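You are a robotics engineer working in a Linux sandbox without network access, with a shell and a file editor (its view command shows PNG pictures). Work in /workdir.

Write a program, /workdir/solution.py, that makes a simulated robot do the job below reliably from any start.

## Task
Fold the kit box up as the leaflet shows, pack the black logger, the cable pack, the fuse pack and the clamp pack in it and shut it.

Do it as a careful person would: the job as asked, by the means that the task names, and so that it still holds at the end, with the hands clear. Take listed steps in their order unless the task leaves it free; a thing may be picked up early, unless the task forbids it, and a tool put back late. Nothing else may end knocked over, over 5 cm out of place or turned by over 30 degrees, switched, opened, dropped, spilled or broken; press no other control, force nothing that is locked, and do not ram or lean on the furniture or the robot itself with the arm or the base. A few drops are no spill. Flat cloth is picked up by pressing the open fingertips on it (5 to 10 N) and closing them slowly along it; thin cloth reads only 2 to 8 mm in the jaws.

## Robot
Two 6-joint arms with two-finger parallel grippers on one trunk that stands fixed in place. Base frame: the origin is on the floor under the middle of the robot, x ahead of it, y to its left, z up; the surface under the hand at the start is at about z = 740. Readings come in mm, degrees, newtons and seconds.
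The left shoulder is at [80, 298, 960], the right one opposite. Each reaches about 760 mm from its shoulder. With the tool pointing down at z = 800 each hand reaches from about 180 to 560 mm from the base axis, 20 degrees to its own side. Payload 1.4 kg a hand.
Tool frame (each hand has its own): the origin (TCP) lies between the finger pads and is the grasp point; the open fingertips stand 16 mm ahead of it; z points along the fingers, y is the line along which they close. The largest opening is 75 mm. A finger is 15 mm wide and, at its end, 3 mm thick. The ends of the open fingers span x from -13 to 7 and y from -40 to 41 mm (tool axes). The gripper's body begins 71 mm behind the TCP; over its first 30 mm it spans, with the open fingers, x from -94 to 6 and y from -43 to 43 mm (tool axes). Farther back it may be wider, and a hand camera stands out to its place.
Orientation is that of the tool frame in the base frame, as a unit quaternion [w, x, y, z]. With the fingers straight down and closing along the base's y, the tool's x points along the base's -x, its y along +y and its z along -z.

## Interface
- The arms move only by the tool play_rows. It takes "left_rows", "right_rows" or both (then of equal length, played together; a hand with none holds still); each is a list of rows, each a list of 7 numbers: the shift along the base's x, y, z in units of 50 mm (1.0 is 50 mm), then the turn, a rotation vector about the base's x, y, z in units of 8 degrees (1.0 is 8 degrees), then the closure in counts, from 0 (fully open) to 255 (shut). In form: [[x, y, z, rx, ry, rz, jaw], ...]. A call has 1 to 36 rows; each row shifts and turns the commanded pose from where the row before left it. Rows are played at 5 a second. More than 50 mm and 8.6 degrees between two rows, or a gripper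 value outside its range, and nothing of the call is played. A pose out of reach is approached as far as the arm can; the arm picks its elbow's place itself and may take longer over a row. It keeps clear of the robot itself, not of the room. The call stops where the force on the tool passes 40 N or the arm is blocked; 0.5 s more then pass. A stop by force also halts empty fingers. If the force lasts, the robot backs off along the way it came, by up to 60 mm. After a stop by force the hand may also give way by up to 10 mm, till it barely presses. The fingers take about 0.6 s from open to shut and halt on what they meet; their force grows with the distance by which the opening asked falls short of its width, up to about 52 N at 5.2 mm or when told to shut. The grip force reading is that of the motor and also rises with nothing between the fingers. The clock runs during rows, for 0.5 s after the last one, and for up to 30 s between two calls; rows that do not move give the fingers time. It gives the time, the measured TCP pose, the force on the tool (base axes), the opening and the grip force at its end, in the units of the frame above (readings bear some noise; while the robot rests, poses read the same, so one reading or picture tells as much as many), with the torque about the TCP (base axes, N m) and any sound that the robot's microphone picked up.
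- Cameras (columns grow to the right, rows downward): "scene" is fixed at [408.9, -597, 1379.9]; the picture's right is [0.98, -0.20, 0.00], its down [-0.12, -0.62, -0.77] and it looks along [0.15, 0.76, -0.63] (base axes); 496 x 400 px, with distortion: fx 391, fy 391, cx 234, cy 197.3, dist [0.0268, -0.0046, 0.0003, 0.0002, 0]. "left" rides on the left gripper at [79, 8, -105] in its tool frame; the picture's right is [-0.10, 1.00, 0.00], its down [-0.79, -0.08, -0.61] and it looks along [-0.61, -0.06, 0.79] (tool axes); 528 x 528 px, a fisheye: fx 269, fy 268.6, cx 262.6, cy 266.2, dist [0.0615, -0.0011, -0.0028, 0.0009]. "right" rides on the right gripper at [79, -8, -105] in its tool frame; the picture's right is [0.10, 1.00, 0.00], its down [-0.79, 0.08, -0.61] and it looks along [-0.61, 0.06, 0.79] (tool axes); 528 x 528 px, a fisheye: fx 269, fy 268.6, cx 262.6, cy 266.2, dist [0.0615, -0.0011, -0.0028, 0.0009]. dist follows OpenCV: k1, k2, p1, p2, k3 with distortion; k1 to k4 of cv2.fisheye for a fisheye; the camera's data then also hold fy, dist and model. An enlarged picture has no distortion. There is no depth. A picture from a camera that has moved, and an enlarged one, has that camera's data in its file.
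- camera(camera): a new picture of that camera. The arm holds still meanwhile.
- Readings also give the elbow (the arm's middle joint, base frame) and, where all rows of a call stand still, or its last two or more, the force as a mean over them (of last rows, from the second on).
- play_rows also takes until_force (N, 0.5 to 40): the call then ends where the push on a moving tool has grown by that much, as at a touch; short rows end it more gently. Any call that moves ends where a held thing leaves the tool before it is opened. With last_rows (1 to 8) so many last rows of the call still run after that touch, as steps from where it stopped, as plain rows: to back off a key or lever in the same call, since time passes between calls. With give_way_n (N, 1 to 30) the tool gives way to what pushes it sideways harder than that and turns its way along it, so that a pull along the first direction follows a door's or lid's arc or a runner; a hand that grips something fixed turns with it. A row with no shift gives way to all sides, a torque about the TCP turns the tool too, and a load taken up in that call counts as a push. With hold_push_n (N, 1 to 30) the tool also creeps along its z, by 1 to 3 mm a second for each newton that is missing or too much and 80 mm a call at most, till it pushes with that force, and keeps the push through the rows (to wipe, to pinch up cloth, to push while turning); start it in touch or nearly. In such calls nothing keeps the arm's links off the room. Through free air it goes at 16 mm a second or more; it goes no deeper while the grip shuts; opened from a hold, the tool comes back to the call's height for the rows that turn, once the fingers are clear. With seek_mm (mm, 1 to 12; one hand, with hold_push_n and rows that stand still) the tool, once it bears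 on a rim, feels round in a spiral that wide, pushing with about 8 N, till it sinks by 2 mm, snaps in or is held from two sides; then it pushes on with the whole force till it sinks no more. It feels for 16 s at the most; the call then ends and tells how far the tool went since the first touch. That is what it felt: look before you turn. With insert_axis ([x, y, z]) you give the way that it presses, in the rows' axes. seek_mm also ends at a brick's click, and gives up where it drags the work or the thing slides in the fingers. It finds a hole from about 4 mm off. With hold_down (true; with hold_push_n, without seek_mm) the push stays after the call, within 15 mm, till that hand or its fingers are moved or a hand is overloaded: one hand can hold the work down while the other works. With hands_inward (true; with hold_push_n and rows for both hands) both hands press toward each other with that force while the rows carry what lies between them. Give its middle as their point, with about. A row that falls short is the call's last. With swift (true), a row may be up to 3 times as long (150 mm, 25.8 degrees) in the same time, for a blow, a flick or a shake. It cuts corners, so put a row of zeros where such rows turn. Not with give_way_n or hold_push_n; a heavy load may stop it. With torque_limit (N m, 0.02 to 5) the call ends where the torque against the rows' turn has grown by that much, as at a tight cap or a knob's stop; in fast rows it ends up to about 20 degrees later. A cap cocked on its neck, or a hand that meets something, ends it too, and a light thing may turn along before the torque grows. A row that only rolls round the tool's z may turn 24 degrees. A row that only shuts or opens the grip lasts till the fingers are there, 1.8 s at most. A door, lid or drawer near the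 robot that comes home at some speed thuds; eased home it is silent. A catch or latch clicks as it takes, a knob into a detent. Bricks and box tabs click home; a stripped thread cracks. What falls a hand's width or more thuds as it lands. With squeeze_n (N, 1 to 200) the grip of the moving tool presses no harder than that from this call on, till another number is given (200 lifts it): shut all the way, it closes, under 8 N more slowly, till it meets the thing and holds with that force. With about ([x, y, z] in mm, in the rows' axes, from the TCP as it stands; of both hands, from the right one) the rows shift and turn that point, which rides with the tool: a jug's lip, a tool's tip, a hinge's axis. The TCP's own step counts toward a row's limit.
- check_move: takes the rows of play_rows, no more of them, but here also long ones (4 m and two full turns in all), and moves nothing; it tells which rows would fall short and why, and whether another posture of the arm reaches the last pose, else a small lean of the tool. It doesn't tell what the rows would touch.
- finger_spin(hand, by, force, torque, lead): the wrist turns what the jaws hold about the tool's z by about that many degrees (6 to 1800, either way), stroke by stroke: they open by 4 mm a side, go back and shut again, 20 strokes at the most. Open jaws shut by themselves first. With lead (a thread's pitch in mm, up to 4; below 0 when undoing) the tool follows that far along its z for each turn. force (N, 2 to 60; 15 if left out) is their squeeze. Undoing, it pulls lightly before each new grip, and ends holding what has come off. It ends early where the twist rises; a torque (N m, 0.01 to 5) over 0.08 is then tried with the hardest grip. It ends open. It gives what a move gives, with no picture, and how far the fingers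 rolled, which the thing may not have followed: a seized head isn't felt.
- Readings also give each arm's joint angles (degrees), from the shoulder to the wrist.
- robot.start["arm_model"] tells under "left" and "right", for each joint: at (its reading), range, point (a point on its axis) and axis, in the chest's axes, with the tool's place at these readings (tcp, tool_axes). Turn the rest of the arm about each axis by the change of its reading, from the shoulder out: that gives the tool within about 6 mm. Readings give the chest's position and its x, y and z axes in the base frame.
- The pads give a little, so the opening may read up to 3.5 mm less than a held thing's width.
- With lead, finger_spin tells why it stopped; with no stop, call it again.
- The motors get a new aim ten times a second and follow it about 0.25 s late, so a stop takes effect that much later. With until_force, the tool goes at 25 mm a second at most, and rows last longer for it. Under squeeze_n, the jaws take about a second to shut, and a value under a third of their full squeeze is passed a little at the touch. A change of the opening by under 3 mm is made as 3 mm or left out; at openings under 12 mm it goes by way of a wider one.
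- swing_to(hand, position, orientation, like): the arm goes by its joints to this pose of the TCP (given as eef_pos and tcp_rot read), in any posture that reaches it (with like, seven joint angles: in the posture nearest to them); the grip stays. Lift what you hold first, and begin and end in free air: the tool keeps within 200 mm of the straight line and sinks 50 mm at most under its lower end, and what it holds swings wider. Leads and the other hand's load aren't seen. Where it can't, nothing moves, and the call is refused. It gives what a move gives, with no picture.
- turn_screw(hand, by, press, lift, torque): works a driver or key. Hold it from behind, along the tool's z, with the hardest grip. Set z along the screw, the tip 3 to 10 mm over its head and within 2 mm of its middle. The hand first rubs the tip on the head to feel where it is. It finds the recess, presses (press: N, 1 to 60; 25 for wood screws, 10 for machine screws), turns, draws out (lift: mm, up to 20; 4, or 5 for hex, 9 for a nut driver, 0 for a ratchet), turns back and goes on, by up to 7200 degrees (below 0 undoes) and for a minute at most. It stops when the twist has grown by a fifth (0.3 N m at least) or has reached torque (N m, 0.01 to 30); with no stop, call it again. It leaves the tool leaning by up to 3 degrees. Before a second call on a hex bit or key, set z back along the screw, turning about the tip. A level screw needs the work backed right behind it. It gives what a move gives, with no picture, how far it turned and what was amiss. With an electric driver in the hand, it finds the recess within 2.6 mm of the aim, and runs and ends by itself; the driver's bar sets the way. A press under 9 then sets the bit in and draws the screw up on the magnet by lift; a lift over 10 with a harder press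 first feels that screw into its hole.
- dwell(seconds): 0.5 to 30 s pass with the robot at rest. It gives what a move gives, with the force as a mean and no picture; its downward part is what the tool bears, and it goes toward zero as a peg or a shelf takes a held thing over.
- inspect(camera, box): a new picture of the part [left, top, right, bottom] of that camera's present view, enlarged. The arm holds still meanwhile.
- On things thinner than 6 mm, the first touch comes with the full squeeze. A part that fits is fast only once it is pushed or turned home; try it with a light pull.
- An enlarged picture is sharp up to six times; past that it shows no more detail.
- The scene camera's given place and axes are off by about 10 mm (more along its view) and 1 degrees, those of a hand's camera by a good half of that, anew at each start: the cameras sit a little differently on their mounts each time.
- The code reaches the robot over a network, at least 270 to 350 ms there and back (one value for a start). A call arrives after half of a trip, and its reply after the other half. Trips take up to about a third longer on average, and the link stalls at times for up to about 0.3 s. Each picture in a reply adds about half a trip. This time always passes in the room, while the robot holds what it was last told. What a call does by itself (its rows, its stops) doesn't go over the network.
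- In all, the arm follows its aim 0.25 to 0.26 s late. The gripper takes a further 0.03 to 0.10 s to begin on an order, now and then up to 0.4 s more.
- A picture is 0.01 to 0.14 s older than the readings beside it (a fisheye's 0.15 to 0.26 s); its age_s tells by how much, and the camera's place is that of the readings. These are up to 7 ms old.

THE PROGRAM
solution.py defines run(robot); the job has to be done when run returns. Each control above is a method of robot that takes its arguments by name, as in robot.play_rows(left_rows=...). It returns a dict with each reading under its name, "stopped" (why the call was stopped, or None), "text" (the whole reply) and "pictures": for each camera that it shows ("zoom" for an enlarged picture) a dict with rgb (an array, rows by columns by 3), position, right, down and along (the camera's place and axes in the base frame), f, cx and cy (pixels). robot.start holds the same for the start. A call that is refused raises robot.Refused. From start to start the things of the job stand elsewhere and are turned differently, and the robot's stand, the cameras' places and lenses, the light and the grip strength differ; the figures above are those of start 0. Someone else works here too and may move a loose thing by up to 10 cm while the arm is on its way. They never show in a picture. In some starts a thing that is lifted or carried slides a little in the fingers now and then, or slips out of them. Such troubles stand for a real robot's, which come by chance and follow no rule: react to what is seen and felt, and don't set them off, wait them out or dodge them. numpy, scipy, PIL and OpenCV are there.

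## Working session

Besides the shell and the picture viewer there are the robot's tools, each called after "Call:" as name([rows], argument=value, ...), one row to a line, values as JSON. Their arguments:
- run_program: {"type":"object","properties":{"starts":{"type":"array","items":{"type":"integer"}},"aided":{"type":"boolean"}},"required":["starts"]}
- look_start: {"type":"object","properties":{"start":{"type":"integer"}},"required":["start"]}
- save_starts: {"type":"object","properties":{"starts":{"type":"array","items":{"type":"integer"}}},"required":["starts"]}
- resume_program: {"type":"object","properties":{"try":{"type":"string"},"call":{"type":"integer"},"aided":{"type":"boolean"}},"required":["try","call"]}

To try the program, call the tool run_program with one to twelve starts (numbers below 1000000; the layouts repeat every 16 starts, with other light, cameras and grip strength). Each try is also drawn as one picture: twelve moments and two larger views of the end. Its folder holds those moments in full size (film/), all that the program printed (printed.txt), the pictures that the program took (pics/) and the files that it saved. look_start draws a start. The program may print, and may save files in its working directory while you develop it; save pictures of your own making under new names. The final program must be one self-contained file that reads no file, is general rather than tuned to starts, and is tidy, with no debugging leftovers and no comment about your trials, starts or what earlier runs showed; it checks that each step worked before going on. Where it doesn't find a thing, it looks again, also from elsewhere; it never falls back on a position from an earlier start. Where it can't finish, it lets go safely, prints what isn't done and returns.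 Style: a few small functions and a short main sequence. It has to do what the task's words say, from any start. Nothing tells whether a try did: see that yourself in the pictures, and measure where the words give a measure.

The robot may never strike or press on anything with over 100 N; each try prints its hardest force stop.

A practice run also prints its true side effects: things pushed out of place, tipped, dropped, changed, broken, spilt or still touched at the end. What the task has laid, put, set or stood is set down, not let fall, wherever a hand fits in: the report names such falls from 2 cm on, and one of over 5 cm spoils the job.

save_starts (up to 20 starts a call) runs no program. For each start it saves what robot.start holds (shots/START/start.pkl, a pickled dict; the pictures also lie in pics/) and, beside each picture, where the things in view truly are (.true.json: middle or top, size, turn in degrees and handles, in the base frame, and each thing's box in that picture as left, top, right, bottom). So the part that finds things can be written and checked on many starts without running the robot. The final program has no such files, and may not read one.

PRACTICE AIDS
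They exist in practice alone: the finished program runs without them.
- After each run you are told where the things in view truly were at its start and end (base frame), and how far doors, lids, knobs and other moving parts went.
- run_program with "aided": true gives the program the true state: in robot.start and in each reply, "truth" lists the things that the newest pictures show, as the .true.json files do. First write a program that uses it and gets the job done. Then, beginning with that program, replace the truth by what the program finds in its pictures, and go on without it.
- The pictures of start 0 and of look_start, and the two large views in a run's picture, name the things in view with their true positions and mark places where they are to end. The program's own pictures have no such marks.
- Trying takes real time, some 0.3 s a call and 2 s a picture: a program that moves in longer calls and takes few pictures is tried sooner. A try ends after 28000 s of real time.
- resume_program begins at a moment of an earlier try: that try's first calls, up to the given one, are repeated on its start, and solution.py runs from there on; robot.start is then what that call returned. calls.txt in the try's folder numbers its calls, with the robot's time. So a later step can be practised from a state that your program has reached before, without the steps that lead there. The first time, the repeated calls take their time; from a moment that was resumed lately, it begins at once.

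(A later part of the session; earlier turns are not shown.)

```bash
cd /workdir && ls && cat core.py
```

```text
a1.py
a10.py
a11.py
a12.py
a13.py
a14.py
a15.py
a16.py
a17.py
a2.py
a3.py
a4.py
a5.py
a6.py
a7.py
a8.py
a9.py
act.py
act_v1.py
box.py
cal.pkl
cal.py
core.py
core_old.py
dbg.py
e1.py
e10.py
e11.py
e12.py
e13.py
e14.py
e15.py
e16.py
e17.py
e18.py
e19.py
e2.py
e20.py
e21.py
e3.py
e4.py
e5.py
e6.py
e7.py
e8.py
e9.py
fold.py
kin.py
lib0.py
mk.py
mont.py
off.py
pics
pinch_old.py
runs
shots
solution.py
start0
v
vis0.py
import cv2
import numpy as np
from scipy.ndimage import map_coordinates

TABLE = 740.0
HANDS = ("left", "right")
X, Y, Z = np.eye(3)
DOWN = np.diag([-1.0, 1.0, -1.0])
TIP = 16.0
OPEN = 75.0


class Trouble(Exception):
    """A step could not be done."""


# ---------------------------------------------------------------- geometry

def vec(*v):
    return np.array(v, float)


def unit(v):
    return np.asarray(v, float) / np.linalg.norm(v)


def sin(a):
    return np.sin(np.radians(a))


def cos(a):
    return np.cos(np.radians(a))


def rot(v):
    """Rotation matrix of a rotation vector in degrees."""
    return cv2.Rodrigues(np.radians(np.asarray(v, float)))[0]


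def rotvec(R):
    return np.degrees(cv2.Rodrigues(np.ascontiguousarray(R))[0].ravel())


def frame(p=(0, 0, 0), R=np.eye(3)):
    T = np.eye(4)
    T[:3, :3], T[:3, 3] = R, p
    return T


def inverse(T):
    return frame(-T[:3, :3].T @ T[:3, 3], T[:3, :3].T)


def apply(T, P):
    return np.asarray(P, float) @ T[:3, :3].T + T[:3, 3]


def turn_about(point, v):
    R = rot(v)
    return frame(point - R @ point, R)


def nudge(x):
    return frame(x[:3], rot(x[3:6]))


def gap(A, B):
    """Shift and turn that take frame A to frame B."""
    return np.r_[B[:3, 3] - A[:3, 3], rotvec(B[:3, :3] @ A[:3, :3].T)]


def blend(A, B, t):
    d = gap(A, B) * t
    return frame(A[:3, 3] + d[:3], rot(d[3:]) @ A[:3, :3])


def tool(point, along, camera_side, at=(0, 0, 0)):
    """Fingertip frame that points `along` and has its own point `at` on `point`."""
    z = unit(along)
    x = unit(camera_side - z * (z @ camera_side))
    R = np.c_[x, np.cross(z, x), z]
    return frame(point - R @ np.asarray(at, float), R)


def minimise(misses, x):
    """Least squares that gives little weight to misses of more than a few units."""
    for scale in (100, 10, 3):
        r = misses(x)
        J = np.stack([misses(x + 0.02 * e) - r for e in np.eye(len(x))], 1) / 0.02
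        step = np.zeros(len(x))
        for _ in range(5):
            w = 1 / (1 + ((r + J @ step) / scale) ** 2)
            step = -np.linalg.solve(J.T @ (J * w[:, None]), J.T @ (w * r))
        x = x + step
    return x


# ---------------------------------------------------------------- arms

class Arm:
    """Kinematics of one arm. All its frames have their origin between the fingertips."""

    SLIP = vec(0.42, 1.6, 1.0, 1.15, 1.15, 0.85)
    STIFF = np.radians(vec(88, 88, 88, 16, 16, 16))
    PLAY = 0.11

    def __init__(self, name, start):
        model, chest = start["arm_model"][name], vec(*start["chest position"])
        used = [0, 1, 3, 4, 5, 6]
        self.name = name
        self.home = np.array(model["at"])[used]
        self.limits = np.array(model["range"])[used] + [2.5, -2.5]
        self.points = np.array(model["point"])[used] + chest
        self.axes = np.array([unit(model["axis"][j]) for j in used])
        axes = np.array(model["tool_axes"])
        self.rest = tool(chest + model["tcp"], axes[2], axes[0], (0, 0, -TIP))
        self.offsets = np.zeros(6)
        self.slip = self.SLIP.copy()
        self.bias = np.zeros(6)
        self.push = np.zeros(3)
        self.read(start)
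        self.aim = self.q.copy()
        self.jaw = self.width
        self.mount = inverse(self.forward(self.q)) @ camera_frame(start["pictures"][name])

    def read(self, reply):
        self.q = np.array(reply[self.name + "_joint angles"])[[0, 1, 3, 4, 5, 6]]
        self.width = reply[self.name + "_gripper_width"]
        self.force = vec(*reply[self.name + "_contact_force"])

    def chain(self, q):
        T, points, axes = np.eye(4), [], []
        for point, axis, angle in zip(self.points, self.axes, q - self.home):
            points.append(apply(T, point))
            axes.append(T[:3, :3] @ axis)
            T = T @ turn_about(point, axis * angle)
        return T @ self.rest, np.array(points), np.array(axes)

    def forward(self, q):
        return self.chain(q)[0]

    def jacobian(self, q):
        T, points, axes = self.chain(q)
        return T, np.vstack([np.radians(np.cross(axes, T[:3, 3] - points)).T, axes.T])

    def link_angles(self):
        """Joint angles of the links: the readings less the play in the gears."""
        return self.q - self.PLAY * np.clip((self.aim - self.q) / self.SLIP, -1, 1)

    def pose(self):
        return self.forward(self.link_angles() + self.offsets)

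    def solve(self, T, q):
        """Joint readings near q that put the fingertips at T, and the miss in mm."""
        weight = vec(1, 1, 1, 2, 2, 2)
        for _ in range(40):
            now, J = self.jacobian(q + self.offsets)
            miss, J = gap(now, T) * weight, J * weight[:, None]
            stuck = np.zeros(6, bool)
            for _ in range(2):
                K = J * ~stuck
                step = np.linalg.solve(K.T @ K + 0.02 * np.eye(6), K.T @ miss)
                stuck = ((q <= self.limits[:, 0]) & (step < 0)) | ((q >= self.limits[:, 1]) & (step > 0))
                if not stuck.any():
                    break
            q = np.clip(q + step * min(1, 15 / max(abs(step).max(), 1e-9)), *self.limits.T)
            if abs(step).max() < 0.02:
                break
        return q, np.linalg.norm(gap(self.forward(q + self.offsets), T) * weight)

    def posture(self, T):
        """Joint readings for T, found from the usual elbow-up posture."""
        d = T[:3, 3] - self.points[0]
        swing = np.degrees(np.arctan2(d[1], d[0])) * self.axes[0, 2]
        return self.solve(T, vec(swing, 35, 85, 55, 90, 0))

    def path(self, stops, step, turn):
        """Joint readings, jaw opening and push for each row along the stops."""
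        q, T, jaw, push = self.q, self.forward(self.q + self.offsets), self.jaw, self.push
        rows = []
        for stop in stops:
            d = gap(T, stop.pose)
            n = max(1, int(np.ceil(max(np.linalg.norm(d[:3]) / step, np.linalg.norm(d[3:]) / turn))))
            q0, q1 = q, self.posture(stop.pose)[0] if stop.free else None
            jaw0, jaw = jaw, jaw if stop.jaw is None else stop.jaw
            if stop.free:
                n = max(n, int(abs(q1 - q0).max() / 7) + 1)
            for t in np.arange(1, n + 1) / n:
                q = q0 + t * (q1 - q0) if stop.free else self.solve(blend(T, stop.pose, t), q)[0]
                rows.append((q, jaw0 + t * (jaw - jaw0), push + t * (stop.push - push)))
            T, push = stop.pose, stop.push
        self.push = push
        return rows

    def friction(self, q):
        """How far each joint's command has to lead it. The shoulder's friction grows with the reach."""
        points = self.chain(q)[1]
        return self.slip * vec(1, np.linalg.norm((points[4] - points[1])[:2]) / 350, 1, 1, 1, 1)

    def aims(self, path):
        """Joint commands that lead the wanted angles by the joints' friction and load."""
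        at, way, out = self.q.copy(), np.clip((self.aim - self.q - self.bias) / self.friction(self.q), -1, 1), []
        for q, jaw, push in path:
            moving = abs(q - at) > 0.1
            way = np.where(moving, np.sign(q - at), way * 0.7)
            at = np.where(moving, q, at)
            torque = np.degrees(self.jacobian(q)[1][:3].T @ push) / 1000
            lead = np.where(moving, way, np.where(abs(torque) > 0.02, np.tanh(torque / self.STIFF), way))
            out.append((q + self.bias + lead * self.friction(q) + torque / self.STIFF, jaw))
        return out

    def correction(self, pose, stuck):
        """Joint commands that creep a small step to a pose. They rather fall short than overshoot."""
        miss = self.solve(pose, self.q)[0] - self.link_angles()
        lead = np.maximum((self.aim - self.q - self.bias) * np.sign(miss) + 0.25 * stuck, 0.9 * self.friction(self.q))
        return [(np.where(abs(miss) > 0.12, self.q + self.bias + miss * t + np.sign(miss) * lead, self.aim), self.jaw)
                for t in (0, 0.5, 0.9, 0.9)]

    def learn(self, way):
        """Adapt the friction figures and the assumed command to joints that have just crept this way."""
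        lag = (self.aim - self.q - self.bias - way * self.friction(self.q)) * abs(way)
        miss = np.clip(lag, -0.8, 0.8)
        self.bias = self.bias + 0.15 * miss
        self.slip = np.maximum(self.slip + 0.15 * miss * way, 0.3 * self.SLIP)
        if abs(lag - miss).max() > 0.5: print('LAG', self.name, lag, self.q, end=' ')

    def rows(self, aims):
        """Rows for play_rows, split where one would be too long."""
        tcp, out = frame((0, 0, -TIP)), []
        for q, jaw in aims:
            d = gap(self.forward(self.aim) @ tcp, self.forward(q) @ tcp)
            n = int(max(np.linalg.norm(d[:3]) / 49, np.linalg.norm(d[3:]) / 8.4)) + 1
            counts = float(np.clip(255 * (1 - jaw / OPEN), 0, 255))
            out.append([[*map(float, d / n / [50, 50, 50, 8, 8, 8]), counts]] * n)
            self.aim, self.jaw = q, jaw
        return out


class Stop:
    """A place on a hand's way: its frame, jaw opening and the force that it exerts there."""

    def __init__(self, pose, jaw=None, push=(0, 0, 0), free=False):
        self.pose, self.jaw, self.push, self.free = pose, jaw, np.asarray(push, float), free


class Body:
    """Both arms and the calls that move them."""

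    def __init__(self, robot):
        self.robot = robot
        self.arms = {h: Arm(h, robot.start) for h in HANDS}
        self.reply = robot.start

    def play(self, aims, **options):
        count = max(len(a) for a in aims.values())
        groups = {h: self.arms[h].rows(a + a[-1:] * (count - len(a))) for h, a in aims.items()}
        rows = {h: [] for h in aims}
        for i in range(count):
            n = max(len(g[i]) for g in groups.values())
            for h, g in groups.items():
                rows[h] += [[v * len(g[i]) / n for v in g[i][0][:6]] + g[i][0][6:]] * n
        total = len(next(iter(rows.values())))
        for i in range(0, total, 36):
            self.reply = self.robot.play_rows(**{h + "_rows": r[i:i + 36] for h, r in rows.items()}, **options)
            for arm in self.arms.values():
                arm.read(self.reply)
            if self.reply["stopped"]:
                for arm in self.arms.values():
                    arm.aim, arm.push = arm.q.copy(), np.zeros(3)
                return False
        return True

    def move(self, ways, step=30, turn=6, rest=1, **options):
        """Take each named hand along its stops. False where the robot stopped early."""
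        aims = {h: self.arms[h].aims(self.arms[h].path(stops, step, turn)) for h, stops in ways.items()}
        return self.play({h: a + a[-1:] * rest for h, a in aims.items()}, **options)

    def settle(self, hand, pose, within=1.5, tries=4):
        """Correct a hand in free air until it is at the pose."""
        arm, stuck = self.arms[hand], np.zeros(6)
        for _ in range(tries):
            if np.linalg.norm(gap(arm.pose(), pose)[:3]) < within:
                break
            before = arm.q
            if not self.play({hand: arm.correction(pose, stuck)}):
                break
            stuck = abs(arm.q - before) < 0.15
            arm.learn(np.sign(arm.q - before) * ~stuck)

    def picture(self, hand):
        arm = self.arms[hand]
        shot = dict(self.robot.camera(camera=hand)["pictures"][hand])
        shot.update(hand=hand, q=arm.link_angles(), width=arm.width)
        return shot

    def eye(self, shot):
        """Where the hand camera stood for this picture."""
        arm = self.arms[shot["hand"]]
        return arm.forward(shot["q"] + arm.offsets) @ arm.mount


# ---------------------------------------------------------------- pictures

def camera_frame(shot):
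    return tool(vec(*shot["position"]), vec(*shot["along"]), vec(*shot["right"]))


def project(shot, P):
    """Pixels of points that are given in the camera's own frame."""
    r = np.hypot(P[..., 0], P[..., 1]) + 1e-9
    t = np.arctan2(r, P[..., 2])
    s = t * np.polyval(np.r_[np.array(shot["dist"])[::-1], 1], t * t) / r
    return np.stack([shot["cx"] + shot["f"] * P[..., 0] * s, shot["cy"] + shot["fy"] * P[..., 1] * s], -1)


def sample(image, xy):
    return map_coordinates(image, [xy[..., 1], xy[..., 0]], order=1)


def balanced(shot):
    """The picture scaled so that the table reads white."""
    rgb = shot["rgb"].astype("f4")
    level = rgb.sum(2)
    bright = rgb[level >= np.percentile(level, 80)]
    tint = (bright[:, 0] - bright[:, 2]) / bright.sum(1)
    return rgb / np.median(bright[tint <= np.percentile(tint, 30)], 0)


def top_view(shot, eye, xs, ys, height=0):
    """The picture laid out on a level plane (rows along x, columns along y), and where it is valid."""
    P = np.stack([*np.meshgrid(xs, ys, indexing="ij"), np.full((len(xs), len(ys)), TABLE + height)], -1)
    xy = project(shot, apply(inverse(eye), P)).astype("f4")
    inside = (np.hypot(*np.moveaxis(xy - [shot["cx"], shot["cy"]], -1, 0)) < 290) & (xy.min(2) > 1) & (xy.max(2) < 526)
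    return cv2.remap(balanced(shot), xy[..., 0], xy[..., 1], cv2.INTER_LINEAR), inside
```

```bash
cd /workdir && cat act.py fold.py
```

```text
# ---------------------------------------------------------------- handling

CLEAR = 110.0


def raised(T, height):
    return frame(Z * height) @ T


def at_height(T, height):
    return raised(T, max(0, TABLE + height - T[2, 3]))


def placed(box, point, along, camera_side, at=(0, 0, 0)):
    """Fingertip frame given in the box's axes."""
    return box.pose @ tool(vec(*point), vec(*along), vec(*camera_side), at)


def way_to(body, hand, pose, jaw=None, height=CLEAR):
    """Stops that lead up, across and down to a pose."""
    now = body.arms[hand].pose()
    return [Stop(at_height(now, height)), Stop(at_height(pose, height), jaw, free=True), Stop(pose)]


def go(body, hand, pose, jaw=None, height=CLEAR):
    slowly = [Stop(raised(pose, h)) for h in (6, 2.5, 0)]
    body.move({hand: way_to(body, hand, raised(pose, 14), jaw, height) + slowly}, step=40, turn=8)
    body.settle(hand, pose)
    e=gap(pose,body.arms[hand].pose())[:3]
    if np.linalg.norm(e)>2: print('OFF',hand,e,end=' ')


def park(body, *hands):
    body.move({h: way_to(body, h, parked(h), OPEN) for h in hands}, step=45, turn=8)


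def look(body, box, hand, ranges=None, over=(10, 0)):
    """Take the hand over the box and update the box from its picture."""
    body.move({hand: way_to(body, hand, placed(box, (*over, 140), -Z, -X), OPEN)}, step=45, turn=8, rest=2)
    return track(body, box, [body.picture(hand)], ranges)


def press(body, hand, pose, force, jaw):
    """Set the fingertips down at a pose and leave them pressing there."""
    go(body, hand, raised(pose, 8), jaw)
    body.move({hand: [Stop(pose), Stop(pose, push=-Z * force)]}, step=4, rest=2)


def lift_off(body, *hands):
    poses = {h: body.arms[h].pose() for h in hands}
    body.move({h: [Stop(T), Stop(raised(T, 60))] for h, T in poses.items()})


def reaching(body, hand, point, lean):
    """Fingertip frame on a point, with the hand leaning toward its shoulder."""
    out = unit((point - body.arms[hand].points[0]) * [1, 1, 0])
    return tool(point, out * sin(lean) - Z * cos(lean), -out)


def drag(body, box, goal):
    """Slide the flat blank to a new place under the fingertips of both hands."""
    spots = {"left": (-40, 112, CARD + 1), "right": (-40, -215, CARD + 1)}

    def pose(hand, t):
        return reaching(body, hand, apply(blend(box.pose, goal, t), spots[hand]), 15)

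    body.move({h: way_to(body, h, raised(pose(h, 0), 8), 0) for h in HANDS}, step=40, turn=8)
    body.move({h: [Stop(pose(h, 0)), Stop(pose(h, 0), push=-Z * 9)] for h in HANDS}, step=4)
    ways = {h: pose(h, 1)[:3, 3] - pose(h, 0)[:3, 3] for h in HANDS}
    count = int(max(np.linalg.norm(w) for w in ways.values()) / 7) + 2
    body.move({h: [Stop(pose(h, t), push=-Z * 9 + 5 * w / (np.linalg.norm(w) + 2)) for t in np.linspace(0, 1.05, count)]
               for h, w in ways.items()}, rest=2)
    lift_off(body, *HANDS)
    box.pose = goal


def hold(body, box, hand, x, y, force=20, lean=38):
    """Keep the blank still with a hand that leans away to its own side."""
    s = side_of(hand)
    pose = placed(box, (x, y, CARD + 1), (0.1, -sin(lean) * s, -cos(lean)), Y * s, (6, 0, 0))
    go(body, hand, raised(pose, 8), 30)
    body.move({hand: [Stop(pose)] + [Stop(pose, push=-Z * force * k) for k in (0.2, 0.5, 0.8, 1)]}, step=4)
    return Stop(pose, push=-Z * force)


# ---------------------------------------------------------------- folding

def strain(arm, poses):
    """How far a run of poses takes the arm beyond what it does with ease."""
    q, worst = arm.posture(poses[0])[0], 0
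    for T in poses:
        q, miss = arm.solve(T, q)
        worst = max(worst, miss + max(0, q[2] - 152) + max(0, 50 - q[2]))
    return worst


def easiest(arm, options, poses):
    """The first of the options whose poses the arm takes with most ease."""
    return min(options, key=lambda option: round(strain(arm, poses(option))))


def swing(box, grip, crease, angles):
    """Frames of a grip that rides on a panel while its crease bends."""
    return [box.bent({crease: a}).frames()[crease] @ grip for a in angles]


def backed(T, distance):
    return T @ frame(-Z * distance)


def steps(start, end, size=5):
    return np.linspace(start, end, int(abs(end - start) / size) + 2)


def pinch(body, box, hand, x, y, top, leans=(0, 10, 20, 28), P=16, SQ=11):
    """Lift an edge from the table: one finger stands on the card while the other takes the edge along."""
    arm, foot = body.arms[hand], vec(x, y, CARD - 1)

    def pose(lean, angle, width=66):
        return box.pose @ turn_about(foot, X * angle) @ tool(foot, vec(sin(lean), 0, -cos(lean)), -X, (5, -width / 2, 0))

    lean = easiest(arm, leans, lambda a: [pose(a, t) for t in (-4, 20, 40, top)])
    go(body, hand, raised(pose(lean, -4, OPEN), 10), OPEN)
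    stops = [Stop(pose(lean, -4, w), w, -Z * 3) for w in (OPEN, OPEN, 70, 65, 65)]
    body.move({hand: stops + [Stop(pose(lean, -4), push=-Z * P * k) for k in (0.5, 0.8, 1)]}, step=4); tell(body,box,hand,'dn')
    angles = np.r_[-4, -4, -3:4, steps(5, top, 4)]
    body.move({hand: [Stop(pose(lean, -4), 0, -Z * P)] + [Stop(pose(lean, a), push=-Z * P) for a in angles]}, rest=2, squeeze_n=SQ); tell(body,box,hand,'top')
    held = arm.width
    body.move({hand: [Stop(pose(lean, top, 70), 70)] * 2 + [Stop(backed(pose(lean, top, 70), 40))]})
    return held


def twist_side(body, box, hand, s, top=54, SQ=30):
    """Start a side by turning it at its lifted ear."""
    side = ("side", s)
    grips = [tool(vec(117 * s, 112, 4), vec(0, -sin(a), -cos(a)), Y, (6, 0, 0)) for a in (20, 30)]
    grip = easiest(body.arms[hand], grips, lambda g: swing(box, g, side, (0, 20, 40, top)))
    start = box.frames()[side] @ grip
    go(body, hand, backed(start, 30), 66)
    body.move({hand: [Stop(start), Stop(start, push=-Z * 3)]}, step=10)
    body.move({hand: [Stop(start, 0, -Z * 3)]}, rest=4, squeeze_n=SQ); tell(body,box,hand,'sq')
    body.move({hand: [Stop(T, push=-Z * 3) for T in swing(box, grip, side, steps(0, top))]}, rest=2); tell(body,box,hand,'top')
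    back = swing(box, grip, side, steps(top, 0.6 * (top - 13), 7))
    body.move({hand: [Stop(T) for T in back] + [Stop(back[-1], 66)] * 2 + [Stop(backed(back[-1], 50))]})


def side_grip(box, s, lean, steep, point, offset):
    """Jaws across a side, the hand standing at the angle `steep`, their middle `offset` outward of a point."""
    R = box.bent({("side", s): steep}).frames()["side", s] @ tool(0 * Z, vec(-s * cos(lean), -sin(lean), 0), Y)
    return frame(point + box.way(s * sin(steep), 0, -cos(steep)) * offset - 6 * R[:3, 0], R[:3, :3])


def lever_side(body, box, hand, s, top=145, P=12):
    """Take a started side nearly upright, with one finger in its crease and the other at its edge."""
    def pose(lean, steep, width=46):
        return side_grip(box, s, lean, steep, box.at(s * 89, 30, CARD), width / 2)

    lean, top = easiest(body.arms[hand], [(a, t) for t in (top, top - 10) for a in (10, 25, 35)],
                        lambda o: [pose(o[0], t) for t in (90, 120, o[1])])
    go(body, hand, raised(pose(lean, 90, 62), 8), 62)
    stops = [Stop(pose(lean, 90, 62), push=-Z * P * k) for k in (0, 0.5, 1)]
    stops += [Stop(pose(lean, 90), 0, -Z * P)] * 2 + [Stop(pose(lean, a), push=-Z * P) for a in steps(90, top)]
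    body.move({hand: stops}, rest=2, squeeze_n=15); tell(body,box,hand,'lever %d %d'%(lean,top)); snap(body)
    held = body.arms[hand].width
    body.move({hand: [Stop(pose(lean, top, 64), 64)] * 2 + [Stop(backed(pose(lean, top - 20, 64), 50))]})
    return held


def crease_side(body, box, hand, s, top=140):
    """Draw a side upright between the jaws, then bend it well past upright."""
    side = ("side", s)
    start = min(box.angles[side], 65)
    depth = min(49 * sin(start) - 6, 27)

    def stop(lean, first, angle, clear=0):
        steep = max(angle, np.interp(angle, (start, 70), (first, 90)))
        width = depth * sin(steep - angle) / cos(steep - angle) + CARD + 2 * clear
        tip = box.bent({side: angle}).at(s * 140.8, 30, 0, side) - box.way(s * cos(steep), 0, sin(steep)) * depth
        return Stop(side_grip(box, s, lean, steep, tip, clear - width / 2), width if angle < 88 else 0, -Z * 2)

    how = easiest(body.arms[hand], [(a, first) for first in (80, 90) for a in (10, 25, 35)],
                  lambda o: [stop(*o, t).pose for t in (start, 90, 115, 135)])
    ready = stop(*how, start, 8)
    go(body, hand, ready.pose, ready.jaw)
    body.move({hand: [stop(*how, a) for a in np.r_[start, steps(start, 90, 8)]]}, rest=2, squeeze_n=200); tell(body,box,hand,'sq%d %d'%how)
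    body.move({hand: [stop(*how, a) for a in steps(90, top)]}, rest=3); tell(body,box,hand,'top')
    back = [stop(*how, a).pose for a in steps(top, 90, 7)]
    body.move({hand: [Stop(T) for T in back] + [Stop(back[-1], 36)] * 2 + [Stop(backed(back[-1], 50))]})


def turn_ear(body, box, hand, ear, top=142):
    """Take an ear by its faces from above and roll it in."""
    s, out = ear[1], PANELS[ear][1]
    upright = box.bent({("side", s): 87})
    options = [(tool(X * s * 120 + out * 115 + Z * CARD / 2, -X * s, out * c), a) for a in (5, 20, 35) for c in (1, -1)]
    grip, first = easiest(body.arms[hand], options, lambda o: swing(upright, o[0], ear, (o[1], 60, 100, top - 10)))
    poses = swing(upright, grip, ear, steps(first, top, 7))
    start = poses[0].copy()
    start[:3, 3] = box.at(*(X * s * 132 + out * 115 + Z * CARD / 2), ear) * [1, 1, 0] + Z * start[2, 3]
    go(body, hand, start, 44)
    body.move({hand: [Stop(blend(start, poses[0], t), 44 * (1 - t)) for t in (0.3, 0.6, 1, 1, 1)] + [Stop(T) for T in poses]}, turn=8, rest=3, squeeze_n=200); tell(body,box,hand,'top')
    back = swing(upright, grip, ear, steps(top, 85, 7))
    body.move({hand: [Stop(T) for T in back] + [Stop(back[-1], 30)] * 2 + [Stop(raised(back[-1], 50))]}, turn=8, rest=0)


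def roll_front(body, box, hand):
    """Raise the front wall, roll the inner wall over the ears and squeeze its tabs home."""
    def stop(front, bend, tilt, width, force, off=0):
        model = box.bent({"front": front, "top": bend, "inner": bend})
        slope = max(front + 2 * bend, 107 - tilt)
        deep = np.interp(front + 2 * bend, (20, 60), (13, 17))
        tip = model.at(0, 190, 0, "inner") - box.way(0, cos(slope), sin(slope)) * deep + box.way(0, off, 0)
        tip[2] = max(tip[2], TABLE + 4)
        pose = tool(tip, box.way(0, -sin(tilt), -cos(tilt)), box.way(-1, 0, 0), (0, -width / 2 - 2, 0))
        return Stop(pose, width, box.way(0, -sin(slope - 15), cos(slope - 15)) * force if front < 90 else model.way(0, 0, force, "inner"))

    go(body, hand, stop(0, 11, 30, 0, 0, 10).pose, 0); tell(body,box,hand,'at')
    rise = [stop(a, np.interp(a, (0, 30), (10, 18)), np.interp(a, (20, 80), (30, 0)), 0, 4) for a in steps(0, 88, 5)]
    body.move({hand: rise}, rest=0); tell(body,box,hand,'up'); snap(body)
    over = [stop(90, b, 0, np.interp(b, (18, 40, 55, 70, 90), (0, 54, 52, 40, 14)), 8) for b in steps(18, 90, 5)]
    body.move({hand: over[:8]}, rest=0); tell(body,box,hand,'over'); snap(body)
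    body.move({hand: over[8:]}, rest=0); tell(body,box,hand,'down'); snap(body)
    home = stop(90, 90, 0, 10, 0)
    home.jaw = 0
    body.move({hand: [home]}, rest=4); tell(body,box,hand,'sq'); snap(body)
    body.move({hand: [Stop(home.pose, 40)] * 2 + [Stop(raised(home.pose, 70))]}); snap(body)


def hold_side(body, box, hand, s, y, force=15, lean=30):
    """Keep the box still and one side upright, with a hand that leans away to its own side."""
    away = side_of(hand)

    def pose(angle):
        spot = box.bent({("side", s): angle}).at(s * 132, y, CARD / 2, ("side", s)) * [1, 1, 0] + Z * (TABLE + 26)
        return tool(spot, box.way(0, -sin(lean) * away, -cos(lean)), box.way(0, away, 0))

    go(body, hand, pose(box.angles["side", s]), 40)
    stops = [Stop(pose(a), w) for a, w in ((82, 26), (88, 12), (91, 0), (91, 0), (91, 0))]
    body.move({hand: stops + [Stop(pose(91), push=-Z * force * k) for k in (0.3, 0.6, 1)]}, squeeze_n=200)


def let_go(body, hand, jaw=40):
    here = body.arms[hand].pose()
    body.move({hand: [Stop(here), Stop(here, jaw), Stop(here), Stop(backed(here, 60))]})
```

```bash
cd /workdir && cat box.py cal.py
```

```text
# ---------------------------------------------------------------- the box

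CARD = 3.0
NEAR, FAR = -1, 1


def both_halves(half):
    return half + [(-x, y) for x, y in half[::-1]]


def panel_table():
    """For each panel: its parent, the way out from its crease, the crease's distance, its outline."""
    panels = {
        "base": (None, Y, 0, both_halves([(91.4, 86.5), (91.4, -86.5)])),
        "front": ("base", Y, 86.5, both_halves([(93.1, 135.6), (93.1, 86.5)])),
        "top": ("front", Y, 135.6, both_halves([(89.2, 142.5), (93.1, 135.6)])),
        "inner": ("top", Y, 142.5, both_halves([(32, 189.9), (35, 193.2), (65, 193.2), (68, 189.9), (86.1, 189.9),
                                                (89, 142.5)])),
        "back": ("base", -Y, 86.5, both_halves([(92, -86.5), (92, -135.5)])),
        "lid": ("back", -Y, 135.5, both_halves([(88, -135.5), (88, -298.6)])),
        "flap": ("lid", -Y, 298.6, both_halves([(83.2, -298.6), (70.7, -341.2)]))}
    for s in (NEAR, FAR):
        for name, parent, out, crease, outline in (
                ("side", "base", X * s, 91.4, [(91.4, 84.3), (140.8, 84.3), (140.8, -84.3), (91.4, -84.3)]),
                ("front ear", ("side", s), Y, 83.2, [(95, 143.9), (128.8, 143.9), (139, 123.7), (139, 83.2), (95, 83.2)]),
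                ("back ear", ("side", s), -Y, 83.2,
                 [(95.3, -83.2), (139.1, -83.2), (139.1, -120.6), (129.3, -140), (95.3, -140)]),
                ("wing", "lid", X * s, 87, [(87, -142.3), (96, -144), (104, -149.7), (114.4, -162), (128.6, -186.9),
                                            (128.6, -277.5), (87, -293.8)])):
            panels[name, s] = (parent, out, crease, [(x * s, y) for x, y in outline][::s])
    return panels


PANELS = panel_table()


def rim(outline):
    """Points round an outline on both faces of the card, and a millimetre along the rim from each."""
    corners, points = np.array(outline, float), []
    for a, b in zip(corners, np.roll(corners, -1, 0)):
        n = int(np.linalg.norm(b - a) / 7) + 1
        points += [(p, p + unit(b - a)) for p in a + np.outer((np.arange(n) + 0.5) / n, b - a)]
    points = np.array(points)
    return np.stack([np.dstack([points, np.full(points.shape[:2], z)]) for z in (0, CARD)], 1)


RIMS = {name: rim(panel[3]) for name, panel in PANELS.items()}
CUTS = np.cumsum([len(r) for r in RIMS.values()])[:-1]


class Box:
    """Where the box stands and how far each crease is bent.

    Its own x runs away from the robot and its y toward the front wall. Points are named by
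    where they lie on the flat blank."""

    def __init__(self, pose, angles=None):
        self.pose = pose
        self.angles = dict(angles or dict.fromkeys(PANELS, 0.0))

    def bent(self, angles):
        return Box(self.pose, {**self.angles, **angles})

    def frames(self):
        frames = {None: self.pose}
        for name, (parent, out, crease, _) in PANELS.items():
            axis = vec(out[1], -out[0], 0)
            frames[name] = frames[parent] @ turn_about(out * crease + Z * CARD / 2, axis * self.angles[name])
        return frames

    def at(self, x, y, z, panel="base"):
        return apply(self.frames()[panel], (x, y, z))

    def way(self, x, y, z, panel="base"):
        return self.frames()[panel][:3, :3] @ vec(x, y, z)

    def rims(self):
        frames = self.frames()
        return np.concatenate([apply(frames[name], RIMS[name]) for name in PANELS])

    def changed(self, x, creases):
        return Box(self.pose @ nudge(x), {**self.angles, **{c: self.angles[c] + d for c, d in zip(creases, x[6:])}})


def silhouette(pixels, shape, scale=1.0):
    mask = np.zeros(shape, "u1")
    for part in np.split(np.round(pixels[:, :, 0] * scale * 8).astype("i4"), CUTS):
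        for face in (0, 1):
            cv2.fillPoly(mask, [np.ascontiguousarray(part[:, face])], 1, shift=3)
    return mask


def in_lens(shot, xy):
    return (np.hypot(xy[..., 0] - shot["cx"], xy[..., 1] - shot["cy"]) < 288) & (xy.min(-1) > 1) & (xy.max(-1) < 526)


def card_votes(rgb):
    """1 for bare card, -1 for what is plainly something else, 0 where it is too dark to tell."""
    red, green, blue = np.moveaxis(rgb, -1, 0)
    brown = ((red - blue) > 0.11 * rgb.sum(-1)) & (red > green) & (blue > 0.3 * red)
    return np.where(brown, 1.0, -1.0).astype("f4") * (rgb.max(-1) > 0.33)


def overlap(shot, eye, box):
    """How well the model covers the card in a picture."""
    if "votes" not in shot:
        shot["votes"] = cv2.resize(card_votes(balanced(shot)), None, fx=0.5, fy=0.5, interpolation=cv2.INTER_AREA)
    pixels = project(shot, apply(inverse(eye), box.rims())) - 0.5
    return float((silhouette(pixels, shot["votes"].shape, 0.5) * shot["votes"]).sum())


def edge_misses(shot, pixels, reach):
    """For the model's silhouette: which rim points make it, their normals, and how far off the real edge lies."""
    rgb = balanced(shot)
    brown, light = cv2.GaussianBlur(rgb[..., 0] - rgb[..., 2], (0, 0), 0.7), rgb.mean(2)
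    mask, along = silhouette(pixels, light.shape).astype("f4"), pixels[:, 0, 1] - pixels[:, 0, 0]
    out = along[:, ::-1] * [1, -1] / (np.linalg.norm(along, axis=1)[:, None] + 1e-9)
    middle = pixels[:, :, 0].mean(1)
    out *= np.sign(sample(mask, middle - 7 * out) - sample(mask, middle + 7 * out) + 1e-3)[:, None]
    i, face = np.arange(len(out)), (((pixels[:, 1, 0] - pixels[:, 0, 0]) * out).sum(1) > 0).astype(int)
    xy = pixels[i, face, 0]
    edge = in_lens(shot, xy) & (sample(mask, xy + 2 * out) + sample(mask, xy + 6 * out) < 0.5)
    edge &= (sample(mask, xy - 4 * out) > 0.5) & (np.linalg.norm(along, axis=1) > 0.15)
    s = np.arange(-reach - 4, reach + 4.1, 0.5)
    line = xy[:, None] + s[:, None] * out[:, None]
    profile = sample(brown, line)
    drop = (profile[:, 6:-10] - profile[:, 10:-6]) * (sample(light, line)[:, 16:] > 0.4)
    k = drop[:, 1:-1].argmax(1) + 1
    a, b, c = drop[i, k - 1], drop[i, k], drop[i, k + 1]
    miss = s[8:-8][k] + 0.25 * np.clip((a - c) / (a - 2 * b + c - 1e-9), -1, 1)
    use = edge & (b > 0.06)
    return (i[use], face[use], 0), out[use], miss[use], int(edge.sum())


def fit_edges(views, box, creases, doubt, reaches):
    """Fit the box's place and these creases to its edges. `doubt` is how far each may be off.

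    Gives the box, the number of rim points that met an edge and of those in view, and the covariance."""
    total, prior = np.zeros(len(doubt)), np.diag(1 / np.asarray(doubt, float) ** 2)
    for reach in np.repeat(reaches, 2):
        rims = [box.changed(x, creases).rims() for x in np.vstack([0 * total, 0.02 * np.eye(len(total))])]
        J, misses, in_view = [], [], 0
        for shot, eye in views:
            pixels = project(shot, apply(inverse(eye), np.array(rims)))
            index, out, miss, count = edge_misses(shot, pixels[0], reach)
            J.append(np.stack([((p[index] - pixels[0][index]) * out).sum(1) / 0.02 for p in pixels[1:]], 1))
            misses.append(miss)
            in_view += count
        J, misses, x = np.vstack(J), np.concatenate(misses), 0 * total
        for _ in range(6):
            w = 1 / (1 + ((misses - J @ x) * 4 / reach) ** 2) ** 2
            x = np.linalg.solve(J.T @ (J * w[:, None]) + prior, J.T @ (w * misses) - prior @ total)
        box, total = box.changed(x, creases), total + x
    good = abs(misses - J @ x) < 1.2
    return box, int(good.sum()), in_view, np.linalg.inv(J[good].T @ J[good] / 0.4 ** 2 + prior)


def search(views, box, ranges, shift):
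    """Bring the model near to what the pictures show by trying out places and angles."""
    def score(b):
        return sum(overlap(shot, eye, b) for shot, eye in views)

    expected = box.angles
    for size in (shift, shift / 2, 6, 3):
        for name, (low, high) in ranges.items():
            box = max((box.bent({name: a}) for a in np.linspace(low, high, int((high - low) / 4) + 2)),
                      key=lambda b: score(b) - 0.5 * abs(b.angles[name] - expected[name]))
        for axis in np.eye(6)[[0, 1, 5, 0, 1]] * [1, 1, 1, 1, 1, 0.35]:
            box = max((box.changed(axis * d, ()) for d in np.linspace(-size, size, 9)), key=score)
    return box


def levelled(T):
    return frame((T[0, 3], T[1, 3], TABLE), rot(Z * yaw_of(T)))


def yaw_of(T):
    return np.degrees(np.arctan2(T[1, 0], T[0, 0]))


def track(body, box, shots, ranges=None):
    """Update the box from pictures. `ranges` bounds the creases that may have moved much."""
    views, ranges = [(shot, body.eye(shot)) for shot in shots], ranges or {}
    creases = [c for c in PANELS if c in ranges or abs(box.angles[c]) > 2]
    doubt = [50, 50, 0.3, 0.1, 0.1, 20] + [10 if c in ranges else 3 for c in creases]
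    for shift in (16, 120):
        found, good, in_view, _ = fit_edges(views, search(views, box, ranges, shift), creases, doubt, (10, 6, 4))
        if good > max(25, 0.45 * in_view):
            box.pose, box.angles, box.fit = levelled(found.pose), found.angles, (good, in_view)
            return True
    box.fit = (good, in_view)
    return False


def find_blank(body, shots):
    """Rough place of the flat blank, from its brown shape on the table."""
    cell = 5
    xs, ys = np.arange(0, 900, cell), np.arange(-600, 700, cell)
    votes = np.zeros((len(xs), len(ys)), "f4")
    for shot in shots:
        rgb, inside = top_view(shot, body.eye(shot), xs, ys)
        votes += card_votes(rgb) * inside
    best = (-np.inf,)
    for yaw in range(-180, 180, 3):
        shape = silhouette(Box(frame(R=rot(Z * yaw))).rims()[..., 1::-1] / cell + 75, (151, 151))
        score = cv2.filter2D(votes, -1, shape.astype("f4"), borderType=cv2.BORDER_CONSTANT)
        i, j = np.unravel_index(score.argmax(), score.shape)
        best = max(best, (score[i, j], xs[i], ys[j], yaw))
    return Box(frame((best[1], best[2], TABLE), rot(Z * best[3])))


# ---------------------------------------------------------------- calibration

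def fingertips(shots, mount):
    """Pixels of the two open fingertips, which stay dark in all of these pictures."""
    gray = np.max([balanced(s).mean(2) for s in shots], 0)
    found = []
    for x0, y0 in project(shots[0], apply(inverse(mount), FINGERTIPS)).astype(int) - 35:
        part = gray[y0:y0 + 85, x0:x0 + 70]
        level = (np.percentile(part[-12:], 10) + np.median(part[:30])) / 2
        dark = cv2.resize(part, None, fx=4, fy=4, interpolation=cv2.INTER_CUBIC) < level
        labels = cv2.connectedComponents(dark.astype("u1"))[1]
        rows, columns = np.nonzero(labels == np.bincount(labels[-1][labels[-1] > 0]).argmax())
        found.append([x0 + (columns[rows < rows.min() + 8].mean() + 0.5) / 4 - 0.5, y0 + rows.min() / 4 - 0.5])
    return np.array(found)


FINGERTIPS = np.array([[6.5, -39.6, 0], [6.5, 39.6, 0]])


def whitening(seen, spread):
    """Weights for the miss of a camera's frame, from the spread of the blank's fit and the arm's own scatter."""
    J = np.stack([gap(np.eye(4), inverse(seen) @ nudge(0.01 * e) @ seen) for e in np.eye(6)], 1) / 0.01
    return np.linalg.cholesky(np.linalg.inv(J @ spread @ J.T + np.diag([1.0] * 3 + [0.2 ** 2] * 3))).T


def calibrate(body, shots, blank):
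    """Fit joint offsets, camera mounts and the blank's place to pictures of the blank."""
    arms = [body.arms[h] for h in HANDS]
    tips = [fingertips([s for s in shots if s["hand"] == a.name], a.mount) for a in arms]
    lens = [next(s for s in shots if s["hand"] == a.name) for a in arms]
    views = [s for s in shots if s["count"] > 60]
    whiten = [whitening(s["seen"], s["spread"]) for s in views]
    prior = np.r_[np.tile([1, 2, 2, 3, 3, 3, 6, 6, 6, 0.6, 0.6, 0.6], 2), 1e3, 1e3, 1, 1e3]

    def place(x):
        return blank @ nudge(np.r_[x[24:27], 0, 0, x[27]])

    def misses(x):
        mounts = [a.mount @ nudge(x[12 * i + 6:]) for i, a in enumerate(arms)]
        out = [x / prior]
        for i in (0, 1):
            out.append((project(lens[i], apply(inverse(mounts[i]), FINGERTIPS)) - tips[i]).ravel() / 0.4)
        for shot, W in zip(views, whiten):
            i = HANDS.index(shot["hand"])
            eye = arms[i].forward(shot["q"] + x[12 * i:12 * i + 6]) @ mounts[i]
            out.append(W @ gap(np.eye(4), inverse(place(x) @ shot["seen"]) @ eye))
        return np.concatenate(out)

    x = minimise(misses, np.zeros(28))
    left_over = misses(x)
    for i, arm in enumerate(arms):
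        arm.offsets, arm.mount = x[12 * i:12 * i + 6], arm.mount @ nudge(x[12 * i + 6:])
    return place(x), left_over


def side_of(hand):
    return 1 if hand == "left" else -1


def parked(hand):
    return tool(vec(290, 270 * side_of(hand), 950), -Z, -X)


def survey(body):
    """Look at the flat blank from several sides and calibrate both arms on it."""
    shots = [dict(body.robot.start["pictures"][h], hand=h, q=body.arms[h].q) for h in HANDS]
    box = find_blank(body, shots)
    views = [(330, 130, 130, 0, 0, 75), (400, 20, 110, 25, 15, 20), (480, 100, 130, 30, -20, -50),
             (460, 200, 100, 5, 20, 40), (330, 210, 150, -10, -20, -70), (360, 60, 90, 15, -25, -20)]
    body.move({h: [Stop(parked(h), OPEN)] for h in HANDS})
    for hand in HANDS:
        s = side_of(hand)
        for x, y, height, forward, sideways, roll in views:
            place = vec(x, y * s, TABLE + height)
            d = place - body.arms[hand].points[0]
            R = rot(Z * np.degrees(np.arctan2(d[1], d[0]))) @ rot((sideways * s, -forward, 0)) @ rot(Z * roll * s) @ DOWN
            body.move({hand: [Stop(frame(place, R), free=True)]}, step=45, turn=8, rest=2)
            shots.append(body.picture(hand))
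        body.move({hand: [Stop(parked(hand), free=True)]}, step=45, turn=8)
    for shot in shots:
        eye = body.eye(shot)
        found, shot["count"], _, shot["spread"] = fit_edges([(shot, eye)], box, (), [30] * 3 + [6] * 3, (30, 18, 10, 5, 3))
        shot["seen"] = inverse(found.pose) @ eye
    box.pose, left_over = calibrate(body, shots, box.pose)
    pickle.dump(shots, open("shots.pkl", "wb"))
    print([s["count"] for s in shots], left_over[28:36], left_over[36:].reshape(-1, 6).std(0), [a.offsets for a in body.arms.values()])
    return box
```

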